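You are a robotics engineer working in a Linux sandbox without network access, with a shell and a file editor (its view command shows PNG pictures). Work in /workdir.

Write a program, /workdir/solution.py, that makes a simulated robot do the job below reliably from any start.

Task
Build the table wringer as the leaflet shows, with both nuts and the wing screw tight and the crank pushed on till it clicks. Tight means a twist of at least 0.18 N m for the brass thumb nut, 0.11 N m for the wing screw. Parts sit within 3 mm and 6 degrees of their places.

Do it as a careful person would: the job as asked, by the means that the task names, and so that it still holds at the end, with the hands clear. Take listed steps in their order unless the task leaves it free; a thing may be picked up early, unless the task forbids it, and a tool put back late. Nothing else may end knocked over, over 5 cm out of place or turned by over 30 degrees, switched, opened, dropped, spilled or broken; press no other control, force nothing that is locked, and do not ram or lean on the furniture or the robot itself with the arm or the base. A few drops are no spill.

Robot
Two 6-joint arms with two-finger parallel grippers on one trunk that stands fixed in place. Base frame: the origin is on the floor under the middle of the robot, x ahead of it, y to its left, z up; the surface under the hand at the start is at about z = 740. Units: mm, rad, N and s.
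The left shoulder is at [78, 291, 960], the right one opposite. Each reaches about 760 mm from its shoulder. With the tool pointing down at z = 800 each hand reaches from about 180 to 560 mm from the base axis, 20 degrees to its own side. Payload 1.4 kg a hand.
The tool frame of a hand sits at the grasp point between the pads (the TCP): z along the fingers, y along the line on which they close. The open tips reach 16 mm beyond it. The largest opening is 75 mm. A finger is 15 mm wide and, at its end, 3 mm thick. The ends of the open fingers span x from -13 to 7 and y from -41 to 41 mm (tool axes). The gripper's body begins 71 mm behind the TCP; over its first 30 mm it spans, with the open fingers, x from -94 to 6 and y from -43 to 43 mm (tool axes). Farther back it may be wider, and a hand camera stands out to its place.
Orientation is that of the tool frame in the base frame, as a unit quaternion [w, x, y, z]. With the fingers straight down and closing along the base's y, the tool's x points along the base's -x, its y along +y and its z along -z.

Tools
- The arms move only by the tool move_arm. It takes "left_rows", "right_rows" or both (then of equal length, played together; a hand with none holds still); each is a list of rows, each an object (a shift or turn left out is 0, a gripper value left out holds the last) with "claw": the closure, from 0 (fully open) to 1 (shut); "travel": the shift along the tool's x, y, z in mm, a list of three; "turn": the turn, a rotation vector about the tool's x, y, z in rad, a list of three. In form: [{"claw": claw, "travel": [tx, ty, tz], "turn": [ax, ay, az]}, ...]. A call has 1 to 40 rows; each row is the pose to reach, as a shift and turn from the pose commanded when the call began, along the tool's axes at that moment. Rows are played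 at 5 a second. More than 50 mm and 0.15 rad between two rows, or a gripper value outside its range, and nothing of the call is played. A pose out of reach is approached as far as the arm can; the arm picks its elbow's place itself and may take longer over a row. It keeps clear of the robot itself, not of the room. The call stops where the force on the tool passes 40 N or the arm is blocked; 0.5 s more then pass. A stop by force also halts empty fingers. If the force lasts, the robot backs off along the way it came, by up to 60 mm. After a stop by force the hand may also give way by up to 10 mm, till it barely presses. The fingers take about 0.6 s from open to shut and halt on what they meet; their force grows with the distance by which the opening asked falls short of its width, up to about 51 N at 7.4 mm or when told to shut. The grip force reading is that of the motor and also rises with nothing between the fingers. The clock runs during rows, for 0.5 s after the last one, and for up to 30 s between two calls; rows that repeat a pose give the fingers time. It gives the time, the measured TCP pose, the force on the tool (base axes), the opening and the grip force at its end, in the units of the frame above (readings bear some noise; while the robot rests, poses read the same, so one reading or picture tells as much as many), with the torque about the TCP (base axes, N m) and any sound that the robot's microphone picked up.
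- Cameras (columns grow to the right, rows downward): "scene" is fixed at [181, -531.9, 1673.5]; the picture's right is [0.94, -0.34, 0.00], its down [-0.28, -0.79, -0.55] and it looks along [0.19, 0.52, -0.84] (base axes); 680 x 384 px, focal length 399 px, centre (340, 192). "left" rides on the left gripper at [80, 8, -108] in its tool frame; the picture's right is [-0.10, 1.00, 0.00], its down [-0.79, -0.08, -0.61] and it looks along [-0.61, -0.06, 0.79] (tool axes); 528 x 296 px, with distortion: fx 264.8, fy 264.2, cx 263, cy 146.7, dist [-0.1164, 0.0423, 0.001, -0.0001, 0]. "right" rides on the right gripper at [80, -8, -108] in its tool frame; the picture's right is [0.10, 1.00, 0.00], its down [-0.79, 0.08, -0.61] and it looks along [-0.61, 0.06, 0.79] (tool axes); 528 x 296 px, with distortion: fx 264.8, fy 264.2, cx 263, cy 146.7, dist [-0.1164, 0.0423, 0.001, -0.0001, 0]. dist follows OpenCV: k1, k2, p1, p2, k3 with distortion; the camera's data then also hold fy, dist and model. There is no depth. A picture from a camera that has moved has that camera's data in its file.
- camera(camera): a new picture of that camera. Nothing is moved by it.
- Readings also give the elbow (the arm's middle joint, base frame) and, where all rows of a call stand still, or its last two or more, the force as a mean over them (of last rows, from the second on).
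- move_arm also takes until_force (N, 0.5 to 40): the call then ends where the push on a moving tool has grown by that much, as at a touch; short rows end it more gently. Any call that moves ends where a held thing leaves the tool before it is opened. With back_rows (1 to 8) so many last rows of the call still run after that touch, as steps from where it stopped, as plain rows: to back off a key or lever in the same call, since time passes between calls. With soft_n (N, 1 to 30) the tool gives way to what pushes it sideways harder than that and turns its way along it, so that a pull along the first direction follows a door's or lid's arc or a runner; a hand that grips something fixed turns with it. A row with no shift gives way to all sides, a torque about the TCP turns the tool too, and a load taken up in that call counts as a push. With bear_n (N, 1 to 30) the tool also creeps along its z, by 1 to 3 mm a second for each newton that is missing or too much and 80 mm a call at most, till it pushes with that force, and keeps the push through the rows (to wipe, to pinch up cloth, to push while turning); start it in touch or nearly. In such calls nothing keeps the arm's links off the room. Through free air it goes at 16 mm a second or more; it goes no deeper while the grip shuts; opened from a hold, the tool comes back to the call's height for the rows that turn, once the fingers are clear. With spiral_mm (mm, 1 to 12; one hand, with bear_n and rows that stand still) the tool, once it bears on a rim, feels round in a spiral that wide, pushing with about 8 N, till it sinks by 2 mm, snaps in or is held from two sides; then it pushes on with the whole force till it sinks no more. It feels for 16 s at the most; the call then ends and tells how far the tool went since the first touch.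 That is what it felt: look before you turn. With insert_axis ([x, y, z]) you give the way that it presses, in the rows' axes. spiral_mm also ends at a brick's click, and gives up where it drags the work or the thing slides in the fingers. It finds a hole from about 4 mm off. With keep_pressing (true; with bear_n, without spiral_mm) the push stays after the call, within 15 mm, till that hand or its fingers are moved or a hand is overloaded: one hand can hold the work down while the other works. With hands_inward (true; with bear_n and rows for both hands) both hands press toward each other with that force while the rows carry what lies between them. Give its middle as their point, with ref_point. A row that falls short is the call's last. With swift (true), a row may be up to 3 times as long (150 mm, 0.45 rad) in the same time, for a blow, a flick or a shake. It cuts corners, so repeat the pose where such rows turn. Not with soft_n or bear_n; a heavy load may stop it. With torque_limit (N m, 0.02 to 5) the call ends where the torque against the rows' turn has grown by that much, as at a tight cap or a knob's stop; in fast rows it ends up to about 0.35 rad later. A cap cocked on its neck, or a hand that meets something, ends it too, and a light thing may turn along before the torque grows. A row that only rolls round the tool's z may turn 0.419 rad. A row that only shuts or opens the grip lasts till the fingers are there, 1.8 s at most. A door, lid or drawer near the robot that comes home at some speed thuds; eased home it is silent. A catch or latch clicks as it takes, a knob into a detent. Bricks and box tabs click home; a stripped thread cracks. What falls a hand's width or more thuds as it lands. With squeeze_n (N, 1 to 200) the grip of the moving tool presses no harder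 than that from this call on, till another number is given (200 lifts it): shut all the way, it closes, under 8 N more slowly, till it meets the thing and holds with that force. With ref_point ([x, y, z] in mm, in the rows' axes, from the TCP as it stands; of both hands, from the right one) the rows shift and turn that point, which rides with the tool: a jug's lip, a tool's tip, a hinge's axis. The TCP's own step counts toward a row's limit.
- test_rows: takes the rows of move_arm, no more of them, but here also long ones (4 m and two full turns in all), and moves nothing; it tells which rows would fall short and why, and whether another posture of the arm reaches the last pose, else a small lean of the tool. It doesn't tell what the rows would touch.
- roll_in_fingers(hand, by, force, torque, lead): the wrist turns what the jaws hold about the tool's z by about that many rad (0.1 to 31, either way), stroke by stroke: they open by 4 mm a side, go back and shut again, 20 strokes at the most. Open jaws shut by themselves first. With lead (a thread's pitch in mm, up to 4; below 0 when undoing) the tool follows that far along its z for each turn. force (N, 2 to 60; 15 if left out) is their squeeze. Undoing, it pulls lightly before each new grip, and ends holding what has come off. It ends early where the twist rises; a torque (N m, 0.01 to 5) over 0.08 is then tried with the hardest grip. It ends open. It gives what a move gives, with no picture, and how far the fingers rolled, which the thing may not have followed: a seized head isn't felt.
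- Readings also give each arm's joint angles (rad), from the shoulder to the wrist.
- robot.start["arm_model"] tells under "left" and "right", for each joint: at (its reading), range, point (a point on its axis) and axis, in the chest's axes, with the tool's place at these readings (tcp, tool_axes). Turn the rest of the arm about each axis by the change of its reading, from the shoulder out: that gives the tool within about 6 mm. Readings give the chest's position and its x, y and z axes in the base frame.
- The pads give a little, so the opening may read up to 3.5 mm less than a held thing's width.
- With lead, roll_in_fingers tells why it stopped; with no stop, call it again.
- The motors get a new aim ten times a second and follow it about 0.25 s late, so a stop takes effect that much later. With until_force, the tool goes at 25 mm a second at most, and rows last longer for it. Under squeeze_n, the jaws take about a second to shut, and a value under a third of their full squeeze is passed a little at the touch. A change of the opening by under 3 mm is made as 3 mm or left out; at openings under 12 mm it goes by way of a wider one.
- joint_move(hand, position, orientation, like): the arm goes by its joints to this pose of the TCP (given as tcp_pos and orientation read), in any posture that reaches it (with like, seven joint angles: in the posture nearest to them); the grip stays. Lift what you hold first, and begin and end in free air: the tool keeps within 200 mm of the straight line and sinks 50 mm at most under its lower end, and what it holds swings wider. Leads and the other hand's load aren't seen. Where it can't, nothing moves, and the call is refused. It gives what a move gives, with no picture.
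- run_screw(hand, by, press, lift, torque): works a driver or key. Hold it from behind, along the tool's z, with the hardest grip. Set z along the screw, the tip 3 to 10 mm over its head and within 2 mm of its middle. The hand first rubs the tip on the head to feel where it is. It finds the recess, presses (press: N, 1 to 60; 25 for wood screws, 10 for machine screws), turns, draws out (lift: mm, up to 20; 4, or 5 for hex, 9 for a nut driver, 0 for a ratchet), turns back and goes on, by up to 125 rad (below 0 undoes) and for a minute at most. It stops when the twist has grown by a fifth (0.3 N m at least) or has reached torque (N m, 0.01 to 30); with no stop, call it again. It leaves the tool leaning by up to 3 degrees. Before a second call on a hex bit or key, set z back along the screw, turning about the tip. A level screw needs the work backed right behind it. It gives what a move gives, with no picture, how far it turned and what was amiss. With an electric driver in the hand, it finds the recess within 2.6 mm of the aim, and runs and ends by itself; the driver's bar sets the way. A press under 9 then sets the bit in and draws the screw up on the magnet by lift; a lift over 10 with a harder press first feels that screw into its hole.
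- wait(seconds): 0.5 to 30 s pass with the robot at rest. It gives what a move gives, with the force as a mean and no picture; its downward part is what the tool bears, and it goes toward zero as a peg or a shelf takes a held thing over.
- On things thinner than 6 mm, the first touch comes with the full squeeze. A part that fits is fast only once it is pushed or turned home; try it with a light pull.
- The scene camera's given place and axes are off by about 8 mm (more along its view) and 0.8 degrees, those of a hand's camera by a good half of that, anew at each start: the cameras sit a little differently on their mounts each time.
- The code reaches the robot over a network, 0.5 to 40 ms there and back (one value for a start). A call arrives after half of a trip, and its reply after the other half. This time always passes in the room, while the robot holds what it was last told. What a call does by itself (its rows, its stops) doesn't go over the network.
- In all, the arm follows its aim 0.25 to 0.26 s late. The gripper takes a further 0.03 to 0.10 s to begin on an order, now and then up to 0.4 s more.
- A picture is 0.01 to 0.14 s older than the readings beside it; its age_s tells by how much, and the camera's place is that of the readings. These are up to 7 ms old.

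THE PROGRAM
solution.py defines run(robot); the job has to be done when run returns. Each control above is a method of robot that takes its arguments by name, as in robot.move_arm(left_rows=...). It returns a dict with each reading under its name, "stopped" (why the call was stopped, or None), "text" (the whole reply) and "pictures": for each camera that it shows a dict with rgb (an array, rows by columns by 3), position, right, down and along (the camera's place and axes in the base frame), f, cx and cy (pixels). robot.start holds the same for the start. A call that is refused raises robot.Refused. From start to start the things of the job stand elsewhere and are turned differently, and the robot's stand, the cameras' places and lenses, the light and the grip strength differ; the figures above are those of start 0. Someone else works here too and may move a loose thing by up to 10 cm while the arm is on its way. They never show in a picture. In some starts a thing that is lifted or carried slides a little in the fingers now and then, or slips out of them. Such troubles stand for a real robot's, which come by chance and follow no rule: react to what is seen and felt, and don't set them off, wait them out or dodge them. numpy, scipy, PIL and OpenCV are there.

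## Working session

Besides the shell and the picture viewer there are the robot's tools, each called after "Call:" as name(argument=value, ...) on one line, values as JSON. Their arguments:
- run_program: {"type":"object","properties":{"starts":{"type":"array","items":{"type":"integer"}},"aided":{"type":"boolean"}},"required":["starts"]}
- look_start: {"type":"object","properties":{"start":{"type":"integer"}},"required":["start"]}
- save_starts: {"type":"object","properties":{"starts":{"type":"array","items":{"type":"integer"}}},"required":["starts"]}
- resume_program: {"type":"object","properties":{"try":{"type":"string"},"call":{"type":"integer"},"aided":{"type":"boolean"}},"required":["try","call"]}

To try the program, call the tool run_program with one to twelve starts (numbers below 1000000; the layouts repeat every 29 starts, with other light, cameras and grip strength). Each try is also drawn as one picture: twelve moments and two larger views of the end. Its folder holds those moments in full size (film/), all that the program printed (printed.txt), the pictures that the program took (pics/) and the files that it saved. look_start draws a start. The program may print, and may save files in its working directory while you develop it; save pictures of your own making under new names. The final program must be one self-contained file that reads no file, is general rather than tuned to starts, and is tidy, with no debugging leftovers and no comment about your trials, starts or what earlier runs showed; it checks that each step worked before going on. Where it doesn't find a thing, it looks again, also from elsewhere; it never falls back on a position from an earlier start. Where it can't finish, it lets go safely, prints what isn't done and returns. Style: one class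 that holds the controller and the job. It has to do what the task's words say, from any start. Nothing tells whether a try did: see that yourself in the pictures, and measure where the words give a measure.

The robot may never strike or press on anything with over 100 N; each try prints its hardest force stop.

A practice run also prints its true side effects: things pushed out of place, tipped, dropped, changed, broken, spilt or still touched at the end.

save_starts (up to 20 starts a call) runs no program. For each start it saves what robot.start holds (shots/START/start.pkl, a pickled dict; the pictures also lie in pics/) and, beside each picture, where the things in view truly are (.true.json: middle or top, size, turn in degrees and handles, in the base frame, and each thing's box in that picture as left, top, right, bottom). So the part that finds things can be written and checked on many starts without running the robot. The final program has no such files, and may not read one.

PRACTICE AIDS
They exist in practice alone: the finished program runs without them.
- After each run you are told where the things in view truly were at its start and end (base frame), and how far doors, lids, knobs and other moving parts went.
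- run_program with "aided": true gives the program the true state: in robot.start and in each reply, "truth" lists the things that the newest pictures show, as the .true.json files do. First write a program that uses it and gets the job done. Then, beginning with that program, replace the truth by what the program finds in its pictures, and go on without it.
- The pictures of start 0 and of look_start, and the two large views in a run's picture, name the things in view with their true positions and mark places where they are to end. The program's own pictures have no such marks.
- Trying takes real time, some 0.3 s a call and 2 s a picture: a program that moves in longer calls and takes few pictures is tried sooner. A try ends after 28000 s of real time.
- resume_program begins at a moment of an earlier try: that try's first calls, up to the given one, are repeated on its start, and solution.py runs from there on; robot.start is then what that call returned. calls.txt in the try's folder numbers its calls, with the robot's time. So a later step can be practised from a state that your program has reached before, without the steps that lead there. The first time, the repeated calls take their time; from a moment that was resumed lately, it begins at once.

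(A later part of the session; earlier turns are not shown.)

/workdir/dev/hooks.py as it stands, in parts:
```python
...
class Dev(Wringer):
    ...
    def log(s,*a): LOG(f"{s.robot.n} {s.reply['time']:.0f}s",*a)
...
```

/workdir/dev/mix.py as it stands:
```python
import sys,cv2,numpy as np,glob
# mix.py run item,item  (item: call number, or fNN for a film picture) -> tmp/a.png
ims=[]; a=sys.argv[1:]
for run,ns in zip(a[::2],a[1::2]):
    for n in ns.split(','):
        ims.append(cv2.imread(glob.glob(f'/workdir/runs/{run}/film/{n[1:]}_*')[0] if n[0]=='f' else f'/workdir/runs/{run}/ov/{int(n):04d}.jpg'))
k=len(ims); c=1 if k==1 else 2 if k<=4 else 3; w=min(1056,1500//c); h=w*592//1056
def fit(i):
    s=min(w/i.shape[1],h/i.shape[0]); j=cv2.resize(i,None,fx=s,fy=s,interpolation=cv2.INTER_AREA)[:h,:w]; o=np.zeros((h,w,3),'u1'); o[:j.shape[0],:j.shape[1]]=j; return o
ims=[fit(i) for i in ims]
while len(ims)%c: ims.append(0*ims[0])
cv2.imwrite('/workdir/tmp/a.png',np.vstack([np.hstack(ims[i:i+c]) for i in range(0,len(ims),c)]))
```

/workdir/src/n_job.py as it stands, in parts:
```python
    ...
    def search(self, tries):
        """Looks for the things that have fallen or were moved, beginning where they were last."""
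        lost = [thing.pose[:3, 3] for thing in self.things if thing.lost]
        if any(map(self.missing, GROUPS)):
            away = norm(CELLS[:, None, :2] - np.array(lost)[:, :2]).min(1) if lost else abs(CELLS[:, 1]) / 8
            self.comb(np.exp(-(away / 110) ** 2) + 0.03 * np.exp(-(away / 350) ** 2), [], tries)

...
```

```bash
cd /workdir; sed -n '917,995p' runs/043_start222/log.txt | cut -c1-150 | grep -v -E "meas [0-9]+ (frame|beam)"; cat src/i_motion.py
```

```text
1523 2739s INSTALL board [  0.  -57.6  88. ]
1523 2739s PLAN board right cost 3.4 tilt 0 lean 0 at [ 0.  0. 11.] [ 559.1 -345.1  740. ] -> [ 350.6 -289.2  777.5] cpu 0.5
1523 2739s PLAN board right cost 11.5 tilt 45 lean 32 at [7.1 3.7 0. ] [ 350.6 -289.2  777.5] -> [463.5  58.3 828. ] cpu 0.5
1527 2750s   meas 1527 board share 0.99 n 128 sur 3  [ 0.7  0.2 -2.1] [ 0.2 -0.  -0.3]
1530 2754s   appr calls 2 miss [-0.6 -1.1 -0.4] F [-8.0, -0.4, 2.1]
1531 2755s   shut 49.1 [-13.8, 1.7, 0.9]
1533 2757s   load 1533 board share 0.98 n 119 w 49.1 [ 1.1 -0.   0.1] [-0.2  0.1 -0.4]
1535 2761s   load 1535 board share 0.98 n 117 w 49.1 [1.1 0.  0.1] [-0.1  0.2 -0.3]
1540 2767s   meas 1540 board share 1.00 n 136 sur 0  [ 0.1 -0.2 -0.2] [ 0.  -0.  -0.5]
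1540 2767s PLAN board right cost 11.1 tilt 45 lean 32 at [7.1 3.7 0. ] [ 350.6 -289.   777.5] -> [463.5  58.3 828. ] cpu 0.6
1543 2772s   meas 1543 board share 0.97 n 156 sur 0  [-0.1  1.  -0. ] [ 0.1  0.  -0.2]
1547 2778s   appr calls 3 miss [ 0.3 -0.1 -0.1] F [0.7, 0.9, 3.8]
1548 2779s   shut 46.8 [-0.5, -0.9, 0.9]
1549 2780s   > move_arm | stops so far: 15, the hardest at 62 N stopped in row 3 (right hand): the held thing left the tool; the commanded pose is now
1549 2780s SETBACK the board slipped from the fingers
1549 2780s RECOVER
1551 2785s   ARRIVAL right [-6.3  5.1 -3.6]
1553 2790s   ARRIVAL right [-7.3 -3.2 -9.6]
1556 2795s   meas 1556 board share 0.36 n 94 sur 0 BAD [ 0. -0. -0.] [ 0. -0.  0.]
1556 2795s INSTALL board [  0.  -57.6  88. ]
1556 2795s PLAN board right cost 4.1 tilt -20 lean 0 at [20.2  0.  11. ] [ 185.1 -352.4  740. ] -> [ 350.7 -289.2  777.5] cpu 0.6
1556 2795s PLAN board right cost 11.5 tilt 45 lean 32 at [7.1 3.7 0. ] [ 350.7 -289.2  777.5] -> [463.5  58.3 828. ] cpu 0.6
1557 2798s   > move_arm | stops so far: 16, the hardest at 62 N stopped in row 3 (right hand): the force on the tool passed its limit at 43 N (the rea
1557 2798s SETBACK the right hand was stopped: stopped in row 3 (right hand): the force on the tool passed its limit at 43 N (the readings are from af
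1560 2805s INSTALL board [  0.  -57.6  88. ]
1560 2805s PLAN board right cost 4.1 tilt -20 lean 0 at [20.2  0.  11. ] [ 185.1 -352.4  740. ] -> [ 350.7 -289.2  777.5] cpu 0.7
1560 2805s PLAN board right cost 11.5 tilt 45 lean 32 at [7.1 3.7 0. ] [ 350.7 -289.2  777.5] -> [462.6  58.8 828. ] cpu 0.7
1563 2811s   meas 1563 board share 0.09 n 123 sur 5 BAD [-0.3 12.8  0. ] [0.  0.  4.1]
1563 2811s   meas 1563 board share 0.31 n 140 sur 3 BAD [6.7 2.1 0. ] [-0. -0. -6.]
1565 2815s   meas 1565 board share 0.18 n 215 sur 18 BAD [27.7 10.8 -0. ] [ 0.  -0.1 -0.9]
1565 2815s   meas 1565 board share 0.14 n 175 sur 0 BAD [ 2.2 -1.   0.1] [-0.   0.   2.5]
1567 2820s SETBACK the board is not where it was
1567 2820s RECOVER
1569 2823s   meas 1569 board share 0.80 n 129 sur 0  [-0.   0.  -0.4] [-0.  0. -0.]
1569 2823s INSTALL board [  0.  -57.6  88. ]
1569 2823s PLAN board right cost 3.2 tilt 0 lean 0 at [40.  0. 11.] [ 244.9 -319.   740. ] -> [ 350.7 -289.2  777.5] cpu 0.6
1569 2823s PLAN board right cost 11.5 tilt 45 lean 32 at [7.1 3.7 0. ] [ 350.7 -289.2  777.5] -> [462.6  58.8 828. ] cpu 0.6
1572 2828s   meas 1572 board share 0.99 n 104 sur 2  [ 0.  -1.  -0.8] [ 0.   0.1 -0.2]
1573 2830s   > move_arm | stops so far: 17, the hardest at 62 N stopped in row 3 (right hand): the force on the tool passed its limit at 43 N (the rea
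1574 2833s   > move_arm | stops so far: 18, the hardest at 62 N stopped in row 7 (right hand): the force on the tool passed its limit at 48 N (the rea
1574 2833s SETBACK the right hand was stopped: stopped in row 7 (right hand): the force on the tool passed its limit at 48 N (the readings are from af
1577 2840s INSTALL board [  0.  -57.6  88. ]
1577 2840s PLAN board right cost 3.2 tilt 0 lean 0 at [40.  0. 11.] [ 245.5 -319.9  740. ] -> [ 350.7 -289.2  777.5] cpu 0.6
1577 2840s PLAN board right cost 11.5 tilt 45 lean 32 at [7.1 3.7 0. ] [ 350.7 -289.2  777.5] -> [463.9  58.  828. ] cpu 0.6
1580 2848s   meas 1580 board share 0.99 n 105 sur 1  [-0.   0.5 -0.6] [ 0.  0. -0.]
1583 2852s   appr calls 2 miss [-0.5  1.2  0.3] F [-0.5, 0.6, 3.2]
1584 2853s   shut 49.1 [-3.9, -0.2, 4.2]
1586 2856s   load 1586 board share 0.93 n 80 w 49.1 [-0.4  0.   0.6] [ 0.3 -0.1 -0.7]
1588 2858s   load 1588 board share 0.97 n 80 w 49.1 [-0.4  0.1  0.7] [ 0.3 -0.3 -0.6]
1593 2864s   meas 1593 board share 0.27 n 108 sur 5 BAD [ 0.5 -7.  -0. ] [-0.  -0.   1.4]
1593 2864s PLAN board right cost 11.0 tilt 45 lean 32 at [7.1 3.7 0. ] [ 350.7 -289.2  777.5] -> [463.9  58.  828. ] cpu 0.5
1596 2869s   meas 1596 board share 0.15 n 143 sur 1 BAD [-1.1  3.6  0.1] [0. 0. 0.]
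1596 2869s   meas 1596 board share 0.22 n 141 sur 0 BAD [-0.3 -0.  -0. ] [ 0.  -0.   1.3]
1599 2876s   meas 1599 board share 0.20 n 226 sur 11 BAD [ 8.1 12.5 -0.4] [ 0.  -0.1  1.6]
1599 2876s   meas 1599 board share 0.34 n 231 sur 4 BAD [ 8.3  7.1 -0.3] [ 0.  -0.1  1.6]
1602 2884s SETBACK the board is not where it was
1602 2884s RECOVER
1604 2890s   meas 1604 board share 0.52 n 150 sur 1 BAD [-0.2  0.3 -0.6] [-0.1  0.   0. ]
1604 2890s INSTALL board [  0.  -57.6  88. ]
1604 2890s SETBACK the board is out of reach
1604 2890s RECOVER
1613 2913s   meas 1613 board share 0.74 n 118 sur 0  [-0.   0.1  0. ] [ 0.1  0.  -0.2]
1613 2913s INSTALL board [  0.  -57.6  88. ]
1613 2913s PLAN board right cost 11.2 tilt 45 lean 32 at [7.1 3.7 0. ] [ 344.6 -288.1  777.5] -> [464.2  57.7 828. ] cpu 0.6
1617 2922s   meas 1617 board share 0.11 n 144 sur 6 BAD [ 1.5 -4.5  0.3] [-0.1 -0.1  0.5]
1617 2922s   meas 1617 board share 0.17 n 139 sur 2 BAD [-0.2 -5.  -0. ] [-0.  -0.   0.9]
1620 2928s   meas 1620 board share 0.25 n 232 sur 9 BAD [  1.8 -10.9  -0. ] [-0.   0.   0.3]
1620 2928s   meas 1620 board share 0.33 n 229 sur 2 BAD [ 5.  -4.3  0.1] [-0.  -0.   0.8]
1623 2935s SETBACK the board is not where it was
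Traceback (most recent call last):
  File "solution.py", line 2995, in run
    try: script(s)
         ~~~~~~^^^

    def call(self, control, **arguments):
        try:
            self.reply = getattr(self.robot, control)(**arguments)
        except self.robot.Refused as refusal:
            raise Setback(f"a move was refused: {refusal}") from None
        self.clicked |= any(sound in str(self.reply.get("heard")) for sound in ("click", "snap"))
        return self.reply

    def reading(self, hand):
        T = shift(self.reply[hand + "_tcp_pos"])
        T[:3, :3] = Rotation.from_quat(np.roll(self.reply[hand + "_orientation"], -1)).as_matrix()
        return T

    def width(self, hand):
        return self.reply[hand + "_width"]

    def truly(self, hand, order):
        return true_tool(hand, inverse(hand, order)[0], self.errors[hand])

    def tool(self, hand):
        return self.truly(hand, self.reading(hand))

    def aim(self, hand, T, rounds=3):
        """The order that brings the tool to a pose."""
        order = T
        for _ in range(rounds):
            q = inverse(hand, order)[0]
            order = T @ inv(true_tool(hand, q, self.errors[hand])) @ forward(hand, q)
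        return order

    def posture(self, hand, T):
        """The angles that a pose needs, and how far they stay from their limits, as read and truly."""
        q, margin = inverse(hand, self.aim(hand, T, 1))
        return q, np.minimum(margin, (JOINT_LIMITS - abs(q + self.errors[hand][OFFSET])).min(-1))

    def reach(self, hand, T):
        return self.posture(hand, T)[1]

    def play(self, hand, orders, opening=None, hold=2, **options):
        """Plays orders as rows; tells whether they ran to their end.

        A row that falls a little short ends a call, and the next call goes on from there."""
        orders = list(orders) + [orders[-1]] * hold
        for _ in range(24):
            steps = untwist(inv(self.order[hand]) @ np.array(orders[:40])).round(6)
            count = int(np.argmax(np.r_[norm(steps[:, 3:]) > 2.3, True]))
            rows = [{"travel": v[:3].tolist(), "turn": v[3:].tolist()} for v in steps[:count]]
            if opening is not None:
                self.opening[hand] = opening
                rows[0]["claw"] = float(1 - opening / OPEN)
            if self.call("move_arm", **{hand + "_rows": rows}, **options)["stopped"]:
                break
            short = re.search(r"\(row (\d+):.*?short by ([\d.]+) mm and ([\d.]+) rad", self.reply["text"])
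            count, mm, rad = map(float, short.groups()) if short else (count, 0, 0)
            last, orders = orders[int(count) - 1], orders[int(count):]
            miss = untwist(inv(last) @ self.reading(hand))
            shares = np.minimum((mm, rad) / (norm(miss.reshape(2, 3)) + 1e-6), 1)
            self.order[hand] = last @ twist(miss * shares.repeat(3))
            if mm > 30 or rad > 0.3 or norm(miss[:3]) > 60:
                break
            if short:
                orders = self.line(self.order[hand], [T for T in orders if not np.allclose(T, last)], 48)
            if not orders:
                return True
        self.order[hand] = self.reading(hand)
        if "passed its limit" in str(self.reply["stopped"]):
            self.jolted.add(hand)
        if self.load[hand] and "left the tool" in str(self.reply["stopped"]):
            self.lose(hand)
        return False

    def halted(self, hand):
        self.jolted.add(hand)
        return Setback(f"the {hand} hand was stopped: {self.reply['stopped'] or 'it falls short'}")

    def lose(self, hand):
        """Notes that a thing has fallen from the fingers."""
        thing = self.load[hand]
        thing.pose, thing.hand, thing.lost = self.tool(hand) @ thing.held, None, True
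        self.load[hand] = None
        raise Setback(f"the {thing.kind} slipped from the fingers")

    def line(self, start, orders, step):
        """Rows from one order through others, at most `step` apart."""
        rows = [start]
        for order, mm in zip(orders, np.broadcast_to(step, len(orders))):
            v = untwist(inv(rows[-1]) @ order)
            count = max(norm(v[:3]) / mm, norm(v[3:]) / min(0.11, mm / 120), 1)
            rows += list(between(rows[-1], order, int(np.ceil(count))))
        return rows[1:]

    def move(self, hand, poses, step=25.0, **options):
        """Goes straight through one or more poses."""
        orders = self.aim(hand, np.reshape(poses, (-1, 4, 4)))
        return self.play(hand, self.line(self.order[hand], orders, step), **options)

    def settle(self, hand):
        """In free air the reading tells where the order truly leads."""
        reading = self.reading(hand)
        near = norm((reading - self.order[hand])[:3, 3]) < 7
        self.order[hand] = between(self.order[hand], reading, 2)[0] if near else reading

    def relax(self, hand):
        """Takes the strain out of an arm that holds something fixed."""
        self.play(hand, self.line(self.order[hand], [shift(0, 0, -1) @ self.reading(hand)], 6))

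    def set_fingers(self, hand, opening, **options):
        self.play(hand, [self.order[hand]], float(np.clip(opening, 0, OPEN)), hold=1, **options)

    def look(self, hand):
        pic = picture(self.robot.camera(camera=hand)["pictures"][hand])
        pic.hand, pic.q = hand, inverse(hand, pic.given @ inv(self.given[hand]))[0]
        pic.hidden = hand_mask(pic, self.mount[hand], self.width(hand))
        return pic

    # -- clearance and paths --------------------------------------------------------------------

    def balls(self, hand, tools, opening):
        """The centres (for each tool pose) and the radii of the balls round a hand and its arm."""
        own, frames = hand_balls(hand, round(opening)), links(hand, inverse(hand, tools)[0])
        arm = np.stack([apply(frames[link], centre) for link, centre, _ in ARM_BALLS], -2)
        return (np.concatenate([apply(tools, own[:, :3]), arm], -2),
                np.r_[own[:, 3], [radius for *_, radius in ARM_BALLS]])

    def gaps(self, points, but=()):
        """How far points (in groups) are from the things on the table."""
        gap = np.full(points.shape[:-1], FAR)
        low, high = points.min(-2), points.max(-2)
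        for thing in self.things:
            if thing.hand or thing.lost or any(thing is other for other in but):
                continue
            corners = apply(thing.pose, thing.model.corners)
            a, b = corners.min(0) - FAR, corners.max(0) + FAR
            rows = np.flatnonzero(((high > a) & (low < b)).all(-1))
            i, j = np.nonzero(((points[rows] > a) & (points[rows] < b)).all(-1))
            near = rows[i], j
            gap[near] = np.minimum(gap[near], distance(thing.model, apply(inv(thing.pose), points[near])))
        return gap

    def clearance(self, hand, tools, opening, but=(), load=None, alone=False):
        """The least gap round the hand, and what it holds, at each of a stack of poses."""
        centres, radii = self.balls(hand, tools, opening)
        if load:
            centres = np.concatenate([centres, apply(tools @ load.held, skin(load.kind))], 1)
            radii = np.r_[radii, np.zeros(len(skin(load.kind)))]
        x, y, z = np.moveaxis(centres, -1, 0)
        body = np.min([np.maximum(np.maximum(x - 173, z - 872), abs(y) - 500), np.hypot(x - 30, y) - 70,
                       np.maximum(np.hypot(x - 60, abs(y) - 300) - 75, z - 1040)], 0)
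        camera = apply(inv(links(hand, inverse(hand, tools)[0])[0]) @ tools, (87, 0, -117))
        floor = (z - np.minimum(radii, 13)).min(1) - TABLE
        gap = np.min([(self.gaps(centres, but) - radii).min(1), 3 * (body - radii).min(1),
                      2 * (norm(camera[:, :2]) - 65), floor + 5 * np.clip(floor - 1, 0, 1)], 0)
        if alone:
            return gap
        others, sizes = self.balls(OTHER[hand], self.tool(OTHER[hand]), OPEN)
        others = others[sizes > 20][None, :, None] - centres[:, None, radii > 20]
        return np.minimum(gap, (norm(others) - 115).min((1, 2)))

    def route(self, hand, goal, wanted):
        """Rows on a clear way to a pose, or None. Two trees of paths grow till they meet.

        Away from both ends the gap has to grow to the one wanted, the faster the wider that is."""
        load = self.load[hand]
        opening = self.width(hand) if load else self.opening[hand]
        ends = np.array([self.truly(hand, self.order[hand]), goal])
        room = self.clearance(hand, ends, opening, load=load)
        q = inverse(hand, np.array([self.order[hand], self.aim(hand, goal)]))[0]
        start, end = np.clip(q, -JOINT_LIMITS, JOINT_LIMITS)

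        def extend(a, b):
            q = np.linspace(a, b, int(joint_span(a, b) / 18) + 2)[1:]
            tools = true_tool(hand, q, self.errors[hand])
            gap = self.clearance(hand, tools, opening, load=load)
            away = norm(tools[:, None, :3, 3] - ends[:, :3, 3])
            clear = gap >= np.minimum((np.minimum(room, 12) - 2 + wanted / 50 * away).min(1), wanted)
            return Record(q=q[:np.argmin(np.r_[clear, False])], gap=gap, whole=clear.all())

        trees, path = ([[start]], [[end]]), [start, end] if extend(start, end).whole else None
        for turn, target in enumerate(self.postures(hand, start, end) if path is None else ()):
            for tree in trees[::1 - 2 * (turn % 2)]:
                chain = tree[np.argmin(joint_span(np.array([c[-1] for c in tree]), target))]
                grown = extend(chain[-1], target)
                if not len(grown.q):
                    break
                target = grown.q[-1 if grown.whole else len(grown.q) * 2 // 3]
                tree.append(chain + [target])
            else:
                if grown.whole:
                    path = trees[0][-1] + trees[1][-1][-2::-1]
                    break
        if path is None:
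            return None
        for _ in range(24 * (len(path) > 2)):
            i, j = sorted(self.random.choice(len(path) - 1, 2, replace=False))
            a, b = (path[k] + (path[k + 1] - path[k]) * self.random.random() for k in (i, j))
            if extend(a, b).whole:
                path = path[:i + 1] + [a, b] + path[j + 1:]
        q = np.concatenate([[start]] + [np.linspace(a, b, int(joint_span(a, b) / 12) + 2)[1:]
                                        for a, b in zip(path, path[1:])])
        return self.pace(hand, q, self.clearance(hand, true_tool(hand, q, self.errors[hand]),
                                                 opening, load=load))

    def postures(self, hand, start, end, count=300):
        """Random joint angles above the way between two postures, the first ones near to it."""
        share = np.clip(self.random.uniform(-0.4, 1.4, (count, 1)), 0, 1)
        spread = np.minimum(0.4 + np.arange(count) / 80, 1.6)[:, None]
        noise = self.random.normal(size=(count, 6)) * spread * (40, 40, 0, 0.2, 0.2, 0.35)
        noise[:, 2] = self.random.uniform(20, 260, count)
        q = inverse(hand, shift(noise[:, :3]) @ forward(hand, start + share * (end - start))
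                    @ twist(noise * (0, 0, 0, 1, 1, 1)))[0]
        q[:, 3] = np.minimum(q[:, 3], 1.45 - max(self.errors[hand][3], 0))
        return q[self.reach(hand, true_tool(hand, q, self.errors[hand])) > 0.05]

    @staticmethod
    def pace(hand, q, gap):
        """Spreads rows over a path of joint angles, the closer the less room there is."""
        tools = forward(hand, q)
        v = untwist(inv(tools[:-1]) @ tools[1:])
        step = np.clip(1.3 * np.minimum(gap[1:], gap[:-1]), 12, 44)
        rows = np.r_[0, np.cumsum(np.maximum(norm(v[:, :3]) / step, norm(v[:, 3:]) / 0.1) + 1e-6)]
        at = np.linspace(0, rows[-1], int(rows[-1]) + 2)[1:]
        return forward(hand, np.stack([np.interp(at, rows, joint) for joint in q.T], 1))

    def travel(self, hand, goal, opening=None):
        """Goes to a pose in free air; the other hand makes room first."""
        if norm(self.reading(OTHER[hand])[:3, 3] - PARKED[OTHER[hand]][:3, 3]) > 60:
            self.go(OTHER[hand], PARKED[OTHER[hand]])
        self.go(hand, goal, opening)

    def roomy(self, hand, tool, openings):
        """The nearest pose at or above a pose where the fingers have room to change their opening."""
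        stops = np.array([tool] + [self.raised(hand, tool, mm) for mm in (15, 30, 45, 65)])
        room = np.min([self.clearance(hand, stops, w) for w in np.linspace(*openings, 7)], 0)
        best = np.argmax(np.where(self.reach(hand, stops) > 0.01, np.minimum(room, 8), -FAR))
        return stops[best] if best else tool

    def go(self, hand, goal, opening=None):
        """The fingers narrow as the hand sets out, and widen as it arrives."""
        stop, narrow = goal, None if opening is None else min(opening, self.opening[hand])
        if narrow != opening:
            stop = self.roomy(hand, goal, (narrow, opening))
        elif opening is not None:
            here = self.truly(hand, self.order[hand])
            start = self.roomy(hand, here, (self.opening[hand], opening))
            if start is not here:
                self.move(hand, start, 12, hold=0)
            self.opening[hand] = opening
        for wanted in (22, 13, 6):
            rows = self.route(hand, stop, wanted)
            if rows is not None:
                break
        else:
            raise Setback(f"the {hand} hand finds no clear way")
        if not self.play(hand, self.line(self.order[hand], rows, 48), narrow, 2 * (narrow == opening)):
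            raise self.halted(hand)
        if narrow != opening:
            self.set_fingers(hand, opening)
        if stop is not goal:
            self.move(hand, goal, 12)
```

```bash
cd /workdir; ls runs/043_start222/ov | grep jpg | awk -F. '$1+0>1520' | tr '\n' ' '; python3 dev/mix.py 043_start222 1540,1543,1552,1556,1563,1572,1593,1596,1599
```

```text
1523.jpg 1527.jpg 1533.jpg 1535.jpg 1540.jpg 1543.jpg 1552.jpg 1554.jpg 1556.jpg 1560.jpg 1563.jpg 1565.jpg 1569.jpg 1572.jpg 1577.jpg 1580.jpg 1586.jpg 1588.jpg 1593.jpg 1596.jpg 1599.jpg 1604.jpg 1606.jpg 1608.jpg 1610.jpg 1613.jpg 1617.jpg 1620.jpg 
```

View /workdir/tmp/a.png

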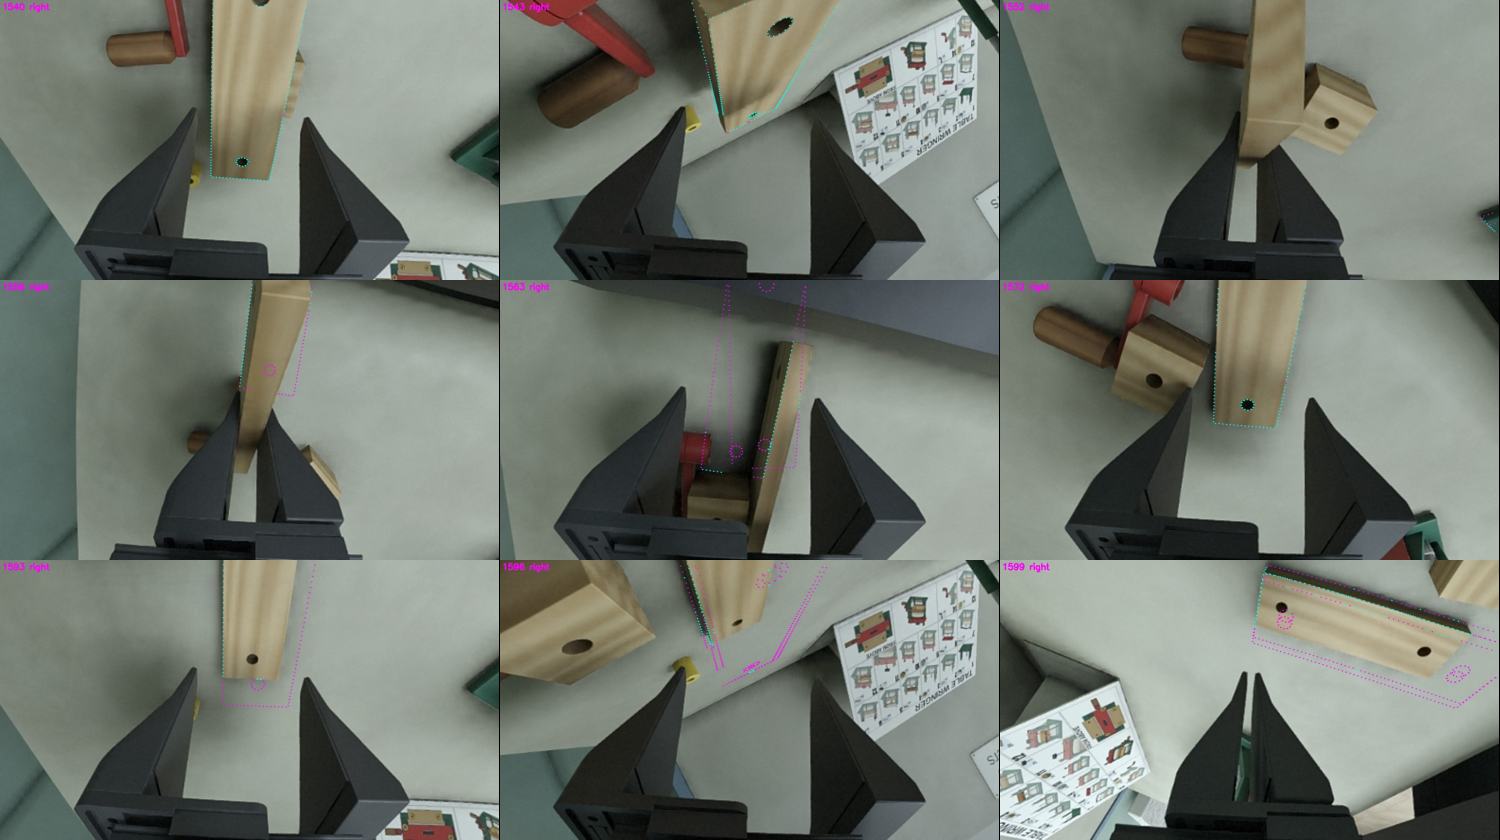

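```bash
cd /workdir; cat > tmp/lean.py <<'E'
import glob,re
for f in sorted(glob.glob('runs/0[34]*/log.txt')):
    L=open(f).read().split('\n'); last=None
    for i,l in enumerate(L):
        m=re.search(r'PLAN board (\w+) cost ([\d.]+) tilt (-?\d+) lean (-?\d+) at (\[.*?\]) \[(.*?)\]',l)
        if m and not (last and 'PLAN' in L[i-1]): last=m
        if 'shut' in l and last and abs(int(last[4]))>0:
            out=[x for x in L[i+1:i+16] if re.search('SETBACK|load|GAUGE',x)]
            print(f[5:-8],*last.groups()[:5],l.split('shut')[1].split()[0],'|',' / '.join(re.sub(r'\s+',' ',re.sub(r'^\d+ \d+s +(load \d+ board share|GAUGE \d+ board)?','',x))[:48] for x in out[:2]))
            last=None
        elif 'shut' in l: last=None
E
python3 tmp/lean.py | cut -c1-200
```

```text
038_start111 right 4.6 30 -25 [ 3.5 -2.6  0.5] 49.0 |  0.88 n 126 w 49.0 [-0. 0.1 0.7] [-1. -0.3 -0.5] /  0.95 n 127 w 49.0 [-0.3 0.1 0.9] [-0.8 -0.3 -0.
038_start111 right 5.1 30 25 [-11.5   2.6   0.5] 49.0 |  0.91 n 135 w 49.0 [-1.3 0. 0.7] [ 0.3 -0.5 0.2] /  0.88 n 135 w 49.0 [-1.2 0.1 0.5] [ 0.3 -0.4 0.1
040_start113 right 5.1 30 25 [-11.5   2.6   0.5] 49.2 |  0.97 n 153 w 49.0 [-2.9 0.1 1.2] [ 0.3 -0.2 0.3 /  0.96 n 154 w 49.0 [ 0.2 0. -0.3] [ 0.2 0.1 -0.1
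040_start113 right 5.6 45 -32 [-7.9 -3.7  0. ] 47.4 |  0.88 n 84 w 47.4 [-1.3 0.2 0.3] [-0.2 0.6 0.4] /  0.85 n 101 w 47.4 [-1.4 0.1 0.1] [0. 0.3 0.5]
040_start114 right 4.4 0 25 [ 0.   3.  -0.3] 49.0 |  0.98 n 148 w 49.0 [-1.4 -0.1 0.3] [ 0.4 -0.1 0. /  0.98 n 147 w 49.0 [-1.4 -0. 0.1] [ 0.3 -0. 0. ]
040_start114 right 4.8 15 -25 [-13.2  -2.9  -0.1] 49.0 |  0.93 n 144 w 49.0 [-0.4 0.2 0.6] [-0.3 0.1 -0.4 /  0.90 n 144 w 49.0 [-0.4 0.3 0.6] [-0.2 0.1 -0.3
040_start122 left 4.8 30 -25 [-11.5  -2.6   0.5] 49.1 |  0.92 n 159 w 49.1 [1.9 0.2 0.4] [ 0.2 -0.2 0.2] /  0.88 n 159 w 49.1 [1.9 0.1 0.5] [ 0.4 -0.1 0.2]
040_start122 right 14.9 15 25 [-13.2   2.9  -0.1] 49.0 |  0.96 n 192 w 49.0 [-0. -0.1 -1. ] [ 0.5 0.1 -0. /  0.98 n 191 w 49.0 [ 0.3 -0.1 -1.2] [ 0.3 0.3 -0
040_start123 right 4.7 30 25 [3.5 2.6 0.5] 49.0 |  0.83 n 128 w 49.0 [-0.3 -0.3 0.5] [0.4 0.1 0.1] /  0.84 n 128 w 49.0 [-0.5 -0.3 0.7] [0.3 0.1 0.1]
040_start123 right 4.7 15 -25 [-13.2  -2.9  -0.1] 49.0 |  0.93 n 161 w 49.0 [-1.1 0.3 0.9] [-0. -0.3 -0.6 /  0.95 n 159 w 49.0 [-0.9 0.2 0.6] [-0.2 -0.2 -0.
040_start124 left 4.3 0 -25 [ 0.  -3.  -0.3] 49.0 |  0.98 n 118 w 49.0 [-0.3 0.2 0.9] [-0.1 -0.1 0.1 /  1.00 n 118 w 49.0 [-0.3 0.2 1.2] [-0. -0.4 0.2]
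040_start124 left 5.1 30 25 [18.5  2.6  0.5] 49.0 |  0.98 n 97 w 49.0 [-1.3 -0.2 0.2] [ 0.3 -0.4 0.  /  0.95 n 96 w 49.0 [-1.3 -0.2 0. ] [ 0.1 -0.4 0.1
041_start155 right 6.7 30 25 [3.5 2.6 0.5] 48.9 |  0.95 n 132 w 48.9 [-1.1 -0. 0.4] [ 0.4 0.6 -0.6 /  0.93 n 132 w 48.8 [-0.8 -0.1 0.1] [ 0.5 0.7 -0.
041_start155 left 5.1 15 -25 [ 1.8 -2.9 -0.1] 48.8 |  0.75 n 146 w 48.8 [0.3 0.2 1.7] [-0.6 1.2 1.1] /  0.83 n 148 w 48.7 [1.3 0.3 1.8] [-0.7 0.5 1.2]
041_start156 right 5.1 15 -25 [-13.2  -2.9  -0.1] 49.0 |  0.94 n 175 w 49.0 [-0.2 0.3 -0.1] [-0.1 0. -0.5 /  0.81 n 178 w 48.3 [-0.8 0.3 -1. ] [-1.7 0.3 0.3
041_start158 left 7.0 30 -25 [-11.5  -2.6   0.5] 49.3 |  0.83 n 136 w 49.3 [-2.8 -0.1 -2.6] [ 1.1 -0.4 0 /  0.87 n 132 w 49.3 [ 0.3 0.1 -0.6] [0.6 0.4 0.2]
041_start158 right 8.0 30 25 [3.5 2.6 0.5] 49.0 |  0.98 n 145 w 49.0 [-0.3 -0.2 0.3] [ 0.5 -0. -0. /  0.96 n 145 w 49.0 [-0.5 -0. 0.5] [ 0.5 -0. -0.8
041_start159 right 4.9 15 25 [-13.2   2.9  -0.1] 49.3 |  0.95 n 199 w 49.3 [-0.5 -0.1 0.6] [ 0.1 -0.1 0. /  0.98 n 199 w 49.3 [-0.3 -0.1 0.3] [0.2 0.1 0.3]
041_start159 right 6.7 30 -25 [ 3.5 -2.6  0.5] 49.3 |  0.94 n 129 w 49.3 [-0.5 0. 1. ] [-0.7 0. -0.4] /  0.94 n 129 w 49.0 [-0.6 -0.1 1. ] [-0.5 0. -0.4
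041_start161 left 5.5 15 -25 [-13.2  -2.9  -0.1] 48.9 |  0.98 n 175 w 48.9 [ 1.4 0.3 -0.8] [-0.2 0. 0.5] /  0.97 n 175 w 48.9 [ 1.3 0.3 -0.9] [-0.2 0. 0.4]
041_start161 right 6.9 30 25 [3.5 2.6 0.5] 49.1 |  0.91 n 146 w 49.1 [-0.6 0.1 -0.5] [0.1 0.1 0.1] /  0.95 n 145 w 49.1 [-0.5 0.1 -0.3] [0. 0. 0.1]
043_start202 right 7.2 30 25 [-11.5   2.6   0.5] 49.0 |  0.98 n 145 w 49.0 [-0.7 0.1 0.5] [ 0.5 -0.2 0.3 /  0.95 n 144 w 49.0 [-0.6 0.1 0.2] [ 0.5 -0.2 0.3
043_start202 right 6.7 15 -25 [-13.2  -2.9  -0.1] 49.0 |  1.00 n 163 w 49.0 [-1. 0.3 0.4] [-0.2 0.2 0. ] /  0.98 n 162 w 49.0 [-1. 0.2 0.3] [-0.2 0.3 -0. ]
043_start203 left 7.6 30 -25 [-11.5  -2.6   0.5] 49.0 |  0.92 n 157 w 48.9 [ 2.2 0.2 -1.4] [-0.2 -0.1 0. /  0.95 n 157 w 48.9 [ 2.1 0.2 -1.3] [-0.1 -0.1 0.
043_start203 right 6.8 30 25 [3.5 2.6 0.5] 49.0 |  0.95 n 148 w 49.0 [ 0.1 0. -0.3] [0.7 0.1 0.3] /  0.94 n 149 w 49.0 [ 0. 0.1 -0.1] [0.5 0.1 0.2]
043_start207 right 4.9 15 25 [-13.2   2.9  -0.1] 49.0 |  0.97 n 180 w 49.0 [-1.3 -0. 0.4] [0.1 0.2 0. ] /  0.99 n 178 w 49.0 [-1.1 -0. -0.1] [ 0.3 0.3 -0.
043_start207 right 5.5 15 -25 [-13.2  -2.9  -0.1] 49.0 |  0.94 n 148 w 49.0 [-0.3 0.4 0.1] [-0.5 0.3 -0.1 /  0.98 n 146 w 48.8 [-0.3 0.3 0.1] [-0.3 0.3 -0.2
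043_start215 right 6.3 15 25 [-13.2   2.9  -0.1] 48.9 |  0.83 n 196 w 48.9 [ 1.8 -0.1 1.9] [ 0.9 -0.4 0. /  0.98 n 198 w 48.9 [2.7 0.1 1.3] [ 1.4 -0.3 0. ]
043_start215 right 4.4 0 -25 [ 0.  -3.  -0.3] 49.1 |  0.94 n 146 w 49.1 [-1.8 0.2 0.9] [-0.1 -0.6 -0. /  0.92 n 146 w 49.1 [-1.7 0.1 1. ] [-0.2 -0.6 -0.
043_start222 right 4.8 15 -25 [ 1.8 -2.9 -0.1] 48.9 |  0.91 n 127 w 48.9 [-0.4 0.3 -0.4] [-0.4 -0.3 -0 /  0.92 n 125 w 48.9 [-0.5 0.4 -0.9] [-0.3 0.1 -0.
043_start222 right 11.1 45 32 [7.1 3.7 0. ] 46.8 | SETBACK the board slipped from the fingers / SETBACK the right hand was stopped: stopped in r
043_start223 right 4.4 0 -25 [ 0.  -3.  -0.3] 49.1 |  0.87 n 136 w 49.1 [0.3 0.2 1.1] [-0.1 0.2 -0.4] / SETBACK the board slipped from the fingers
043_start223 right 4.4 0 -25 [ 0.  -3.  -0.3] 49.1 |  0.93 n 132 w 49.1 [-1.1 0.2 1. ] [-0.3 0.3 -0.5 /  0.91 n 135 w 49.1 [-1.3 0.2 1.3] [-0.2 0.1 -0.4
043_start223 right 5.0 15 25 [ 1.8  2.9 -0.1] 49.1 |  0.92 n 157 w 49.1 [-0.1 -0. 0.6] [0.1 0.1 0.3] /  0.97 n 156 w 49.1 [0.3 0.1 0.3] [0. 0.1 0.3]
```

```bash
cd /workdir; n=$(grep -n "INSTALL board" runs/043_start223/log.txt | head -1 | cut -d: -f1); tail -n +$n runs/043_start223/log.txt | cut -c1-170 | grep -v -E "meas [0-9]+ (frame|beam)|appr" | head -90
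```

```text
1023 1728s INSTALL board [ 0.  57.6 88. ]
1023 1728s PLAN board right cost 3.1 tilt 10 lean 0 at [-40.1   0.   11. ] [ 521.5 -299.4  740. ] -> [ 401.8 -414.1  777.5] cpu 0.9
1023 1728s PLAN board right cost 4.8 tilt 0 lean -25 at [ 0.  -3.  -0.3] [ 401.8 -414.1  777.5] -> [358.  -31.3 828. ] cpu 0.9
1026 1734s   meas 1026 board share 1.00 n 191 sur 1  [-0.1  0.6 -0.8] [0.1 0.  0.2]
1030 1739s   shut 49.1 [7.1, -1.2, 2.3]
1032 1740s   load 1032 board share 0.98 n 169 w 49.1 [-1.5  0.1  1.4] [-0.1 -0.4 -0.4]
1034 1743s   load 1034 board share 0.98 n 169 w 49.1 [-1.4  0.   1.4] [-0.2 -0.4 -0.4]
1039 1748s   meas 1039 board share 1.00 n 196 sur 2  [3.5 1.  0.2] [-0.  -0.1  0.3]
1039 1748s PLAN board right cost 4.4 tilt 0 lean -25 at [ 0.  -3.  -0.3] [ 404.3 -413.2  777.5] -> [358.  -31.3 828. ] cpu 0.3
1042 1752s   meas 1042 board share 0.91 n 177 sur 2  [ 0.8  1.9 -0.6] [0.  0.  0.2]
1046 1757s   shut 49.1 [-4.4, 0.2, 3.5]
1048 1759s   load 1048 board share 0.87 n 136 w 49.1 [0.3 0.2 1.1] [-0.1  0.2 -0.4]
1048 1759s   route cpu 3.3 rows None
1048 1759s   route cpu 2.8 rows 26
1049 1770s   > move_arm | heard: thud stopped in row 21 (right hand): the held thing left the tool; the commanded pose is now the measured one
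1049 1770s SETBACK the board slipped from the fingers
1049 1770s RECOVER
1052 1776s   meas 1052 board share 0.30 n 216 sur 0 BAD [-0.2  2.2 -0.1] [0.  0.  1.9]
1052 1776s INSTALL board [ 0.  57.6 88. ]
1052 1776s PLAN board right cost 3.6 tilt 38 lean 0 at [-40.3   0.   10.9] [ 684.8 -362.5  740. ] -> [ 401.5 -414.2  777.5] cpu 0.8
1052 1776s PLAN board right cost 4.8 tilt 0 lean -25 at [ 0.  -3.  -0.3] [ 401.5 -414.2  777.5] -> [357.9 -31.4 828. ] cpu 0.8
1055 1787s   meas 1055 board share 1.00 n 149 sur 1  [ 0.  -1.1 -0.8] [ 0.   0.  -0.3]
1059 1793s   shut 48.8 [-0.9, 0.2, 2.8]
1061 1795s   load 1061 board share 0.99 n 120 w 48.8 [-1.4  0.1  1.4] [ 0.3 -0.  -0.1]
1063 1798s   load 1063 board share 0.92 n 120 w 48.8 [-1.   0.1  1.3] [ 0.2 -0.   0. ]
1068 1803s   meas 1068 board share 0.99 n 152 sur 1  [ 2.  -1.2 -0.2] [ 0.   0.1 -0.2]
1068 1803s PLAN board right cost 4.4 tilt 0 lean -25 at [ 0.  -3.  -0.3] [ 403.3 -415.4  777.5] -> [357.9 -31.4 828. ] cpu 0.3
1071 1808s   meas 1071 board share 0.98 n 174 sur 0  [ 0.7 -0.3 -0. ] [ 0.  -0.   0.1]
1075 1813s   shut 49.1 [-7.7, 0.9, 3.5]
1077 1815s   load 1077 board share 0.93 n 132 w 49.1 [-1.1  0.2  1. ] [-0.3  0.3 -0.5]
1077 1815s   route cpu 1.1 rows 28
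1079 1823s   load 1079 board share 0.91 n 135 w 49.1 [-1.3  0.2  1.3] [-0.2  0.1 -0.4]
1083 1826s   load 1083 board share 0.94 n 133 w 49.1 [-1.1  0.1  1.1] [-0.1  0.3 -0.4]
1091 1834s   creep to 5.0 True -0.2,-0.4,24.8 -0.5,-0.6,14.7 0.2,-0.4,12.6 0.1,0.1,10.7 0.3,0.8,8.0 0.4,0.0,5.4 F [0.0, -0.8, 2.2]
1094 1836s   creep to -1.0 True 0.4,0.0,5.4 0.3,0.4,3.2 -1.1,-0.7,0.1 -0.8,0.2,-0.8 F [-4.1, -5.5, 2.1]
1097 1840s   GAUGE 1097 board [-0.8  0.2 -0.5] True 0.96/179 [-0.1  0.1 -0.1]
1097 1840s CK board cpu 172 rss 412
1097 1840s INSTALL board [  0.  -57.6  88. ]
1097 1840s TUG board left [225.7 -36.8 740. ] z [  1. -26. -97.] y [100.   6.   0.] reach 0.603 tip [-0.1  0.7 20.4]
1098 1850s   ARRIVAL right [-6.8  1.7  2.7]
1101 1856s   meas 1101 board share 0.14 n 234 sur 1 BAD [-1.1  6.2  0.2] [0.  0.  1.6]
1101 1856s   meas 1101 board share 0.23 n 249 sur 2 BAD [5.5 6.3 0.2] [0.  0.  3.2]
1102 1857s     mv [-0.8  0.2  3.9] [-0.3 -0.3 -0.2] dz -3.7 F [-0.5, -0.5, -3.9] [-0.05, -0.06, 0.04] 23.8
1104 1859s   meas 1104 board share 0.19 n 245 sur 5 BAD [13.5  0.6 -0.1] [ 0.  -0.  -4.5]
1104 1859s   meas 1104 board share 0.28 n 247 sur 2 BAD [-2.8 -5.8 -0.7] [-0.1 -0.  -3.7]
1107 1863s     mv [-0.8 -2.  -2. ] [ 0.4 -0.1  0.1] dz 2.2 F [-1.2, 0.7, 3.7] [0.05, 0.04, -0.03] 24.2
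1107 1863s SETBACK the board is not where it was
1107 1863s RECOVER
1112 1870s   meas 1112 board share 0.42 n 200 sur 1 BAD [ 0.   0.  -0.6] [-0. -0. -0.]
1112 1870s INSTALL board [  0.  -57.6  88. ]
1112 1870s TUG board left [177.7 -18.2 740. ] z [-16.   6. -98.] y [36. 93.  0.] reach 0.697 tip [ 39.8 -12.5  20. ]
1115 1878s   meas 1115 board share 0.00 n 0 sur 2542 BAD [-6.6 29.7 -1.7] [ 7.9  1.6 -3. ]
1117 1882s   meas 1117 board share 0.20 n 179 sur 2 BAD [ 0.4 -8.9 -0. ] [-0.   0.   2.3]
1117 1882s   meas 1117 board share 0.32 n 183 sur 2 BAD [-5.7 -7.   0.1] [-0.   0.   0.2]
1119 1885s SETBACK the board is not where it was
1119 1885s RECOVER
1125 1899s   meas 1125 board share 0.46 n 227 sur 11 BAD [-24.1  -2.5   3.2] [ 0.6  1.  -0.1]
1125 1899s INSTALL board [  0.  -57.6  88. ]
1125 1899s SETBACK the board is out of reach
1125 1899s RECOVER
1130 1921s   meas 1130 board share 0.54 n 106 sur 0 BAD [ 0.1 -0.   0.1] [-0. -0.  0.]
1130 1921s INSTALL board [  0.  -57.6  88. ]
1130 1921s PLAN board right cost 6.3 tilt -10 lean 0 at [-19.9   0.   11. ] [265.6 -39.8 740. ] -> [ 401.1 -438.   777.5] cpu 0.9
1130 1921s PLAN board right cost 5.5 tilt 15 lean 25 at [ 1.8  2.9 -0.1] [ 401.1 -438.   777.5] -> [ 445.8 -105.7  828. ] cpu 0.9
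1135 1934s   meas 1135 board share 0.64 n 107 sur 1 BAD [-5.9 -2.5  0.3] [-0.   0.   1.1]
1135 1934s   meas 1135 board share 0.64 n 107 sur 1  [-5.9 -2.5  0.3] [-0.   0.   1.2]
1138 1938s   shut 49.1 [-2.7, -1.3, 1.6]
1140 1940s   load 1140 board share 0.50 n 42 w 49.1 [0. 0. 0.] [0. 0. 0.]
1140 1940s   route cpu 4.2 rows None
1140 1940s   route cpu 3.8 rows None
1140 1940s   route cpu 4.4 rows None
1140 1940s SETBACK the right hand finds no clear way
1140 1940s RECOVER
1140 1940s   route cpu 2.5 rows None
1140 1940s   route cpu 2.2 rows 16
1142 1962s   load 1142 board share 0.29 n 86 w 49.1 [0. 0. 0.] [0. 0. 0.]
1147 1968s   meas 1147 board share 0.96 n 165 sur 6  [-7.8  0.   0.4] [ 0.   0.  -0.3]
1147 1968s INSTALL board [  0.  -57.6  88. ]
1147 1968s PLAN board right cost 3.1 tilt 10 lean 0 at [39.9  0.  11. ] [279.9  53.1 740. ] -> [ 400.8 -437.7  777.5] cpu 0.9
1147 1968s PLAN board right cost 5.5 tilt 15 lean 25 at [ 1.8  2.9 -0.1] [ 400.8 -437.7  777.5] -> [ 445.7 -105.3  828. ] cpu 0.9
1150 1972s   meas 1150 board share 0.95 n 101 sur 1  [-0.  -1.5 -0.2] [-0.   0.  -0.2]
1155 1978s   shut 49.1 [0.2, 1.9, 1.6]
1157 1980s   load 1157 board share 1.00 n 78 w 49.1 [-0.1  0.1  1. ] [0.  0.1 0.8]
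1159 1988s   load 1159 board share 1.00 n 81 w 49.1 [0.6 0.1 1.6] [-0.  -4.6  0.4]
1164 1994s   meas 1164 board share 0.97 n 101 sur 1  [-2.  -1.1  0.2] [0. 0. 0.]
1164 1994s PLAN board right cost 5.0 tilt 15 lean 25 at [ 1.8  2.9 -0.1] [ 402.5 -436.6  777.5] -> [ 445.7 -105.3  828. ] cpu 0.2
1167 1997s   meas 1167 board share 0.98 n 164 sur 0  [-0.2 -0.7 -0.3] [ 0.  -0.1  0.2]
1171 2003s   shut 49.1 [0.4, -1.5, 4.1]
1173 2005s   load 1173 board share 0.92 n 157 w 49.1 [-0.1 -0.   0.6] [0.1 0.1 0.3]
1175 2008s   load 1175 board share 0.97 n 156 w 49.1 [0.3 0.1 0.3] [0.  0.1 0.3]
```

```bash
cd /workdir; python3 dev/mix.py 043_start223 1052,1097,1104,1112,1130,1135,1140,1142,1147; ls runs/043_start223/film; ls runs/043_start223
```

```text
00_0s.png
01_50s.png
02_124s.png
03_202s.png
04_347s.png
05_540s.png
06_746s.png
07_1021s.png
08_1262s.png
09_1555s.png
10_1825s.png
11_2220s.png
calls.txt
ck0044_survey.pkl
ck0136_swing.pkl
ck0151_swing.pkl
ck0183_placed.pkl
ck0183_swing.pkl
ck0259_pan.pkl
ck0288_bearing.pkl
ck0339_bearing.pkl
ck0393_woodenroller.pkl
ck0439_toproller.pkl
ck0491_block.pkl
ck0525_block.pkl
ck0572_spring.pkl
ck0601_beam.pkl
ck0625_collar.pkl
ck0652_collar.pkl
ck0789_nut.pkl
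ck0904_nut.pkl
ck1023_screw.pkl
ck1097_board.pkl
ck1192_board.pkl
ck1221_guide.pkl
ck1252_guide.pkl
ck1334_crank.pkl
film
film.png
log.txt
ov
pics
printed.txt
solution.py
```

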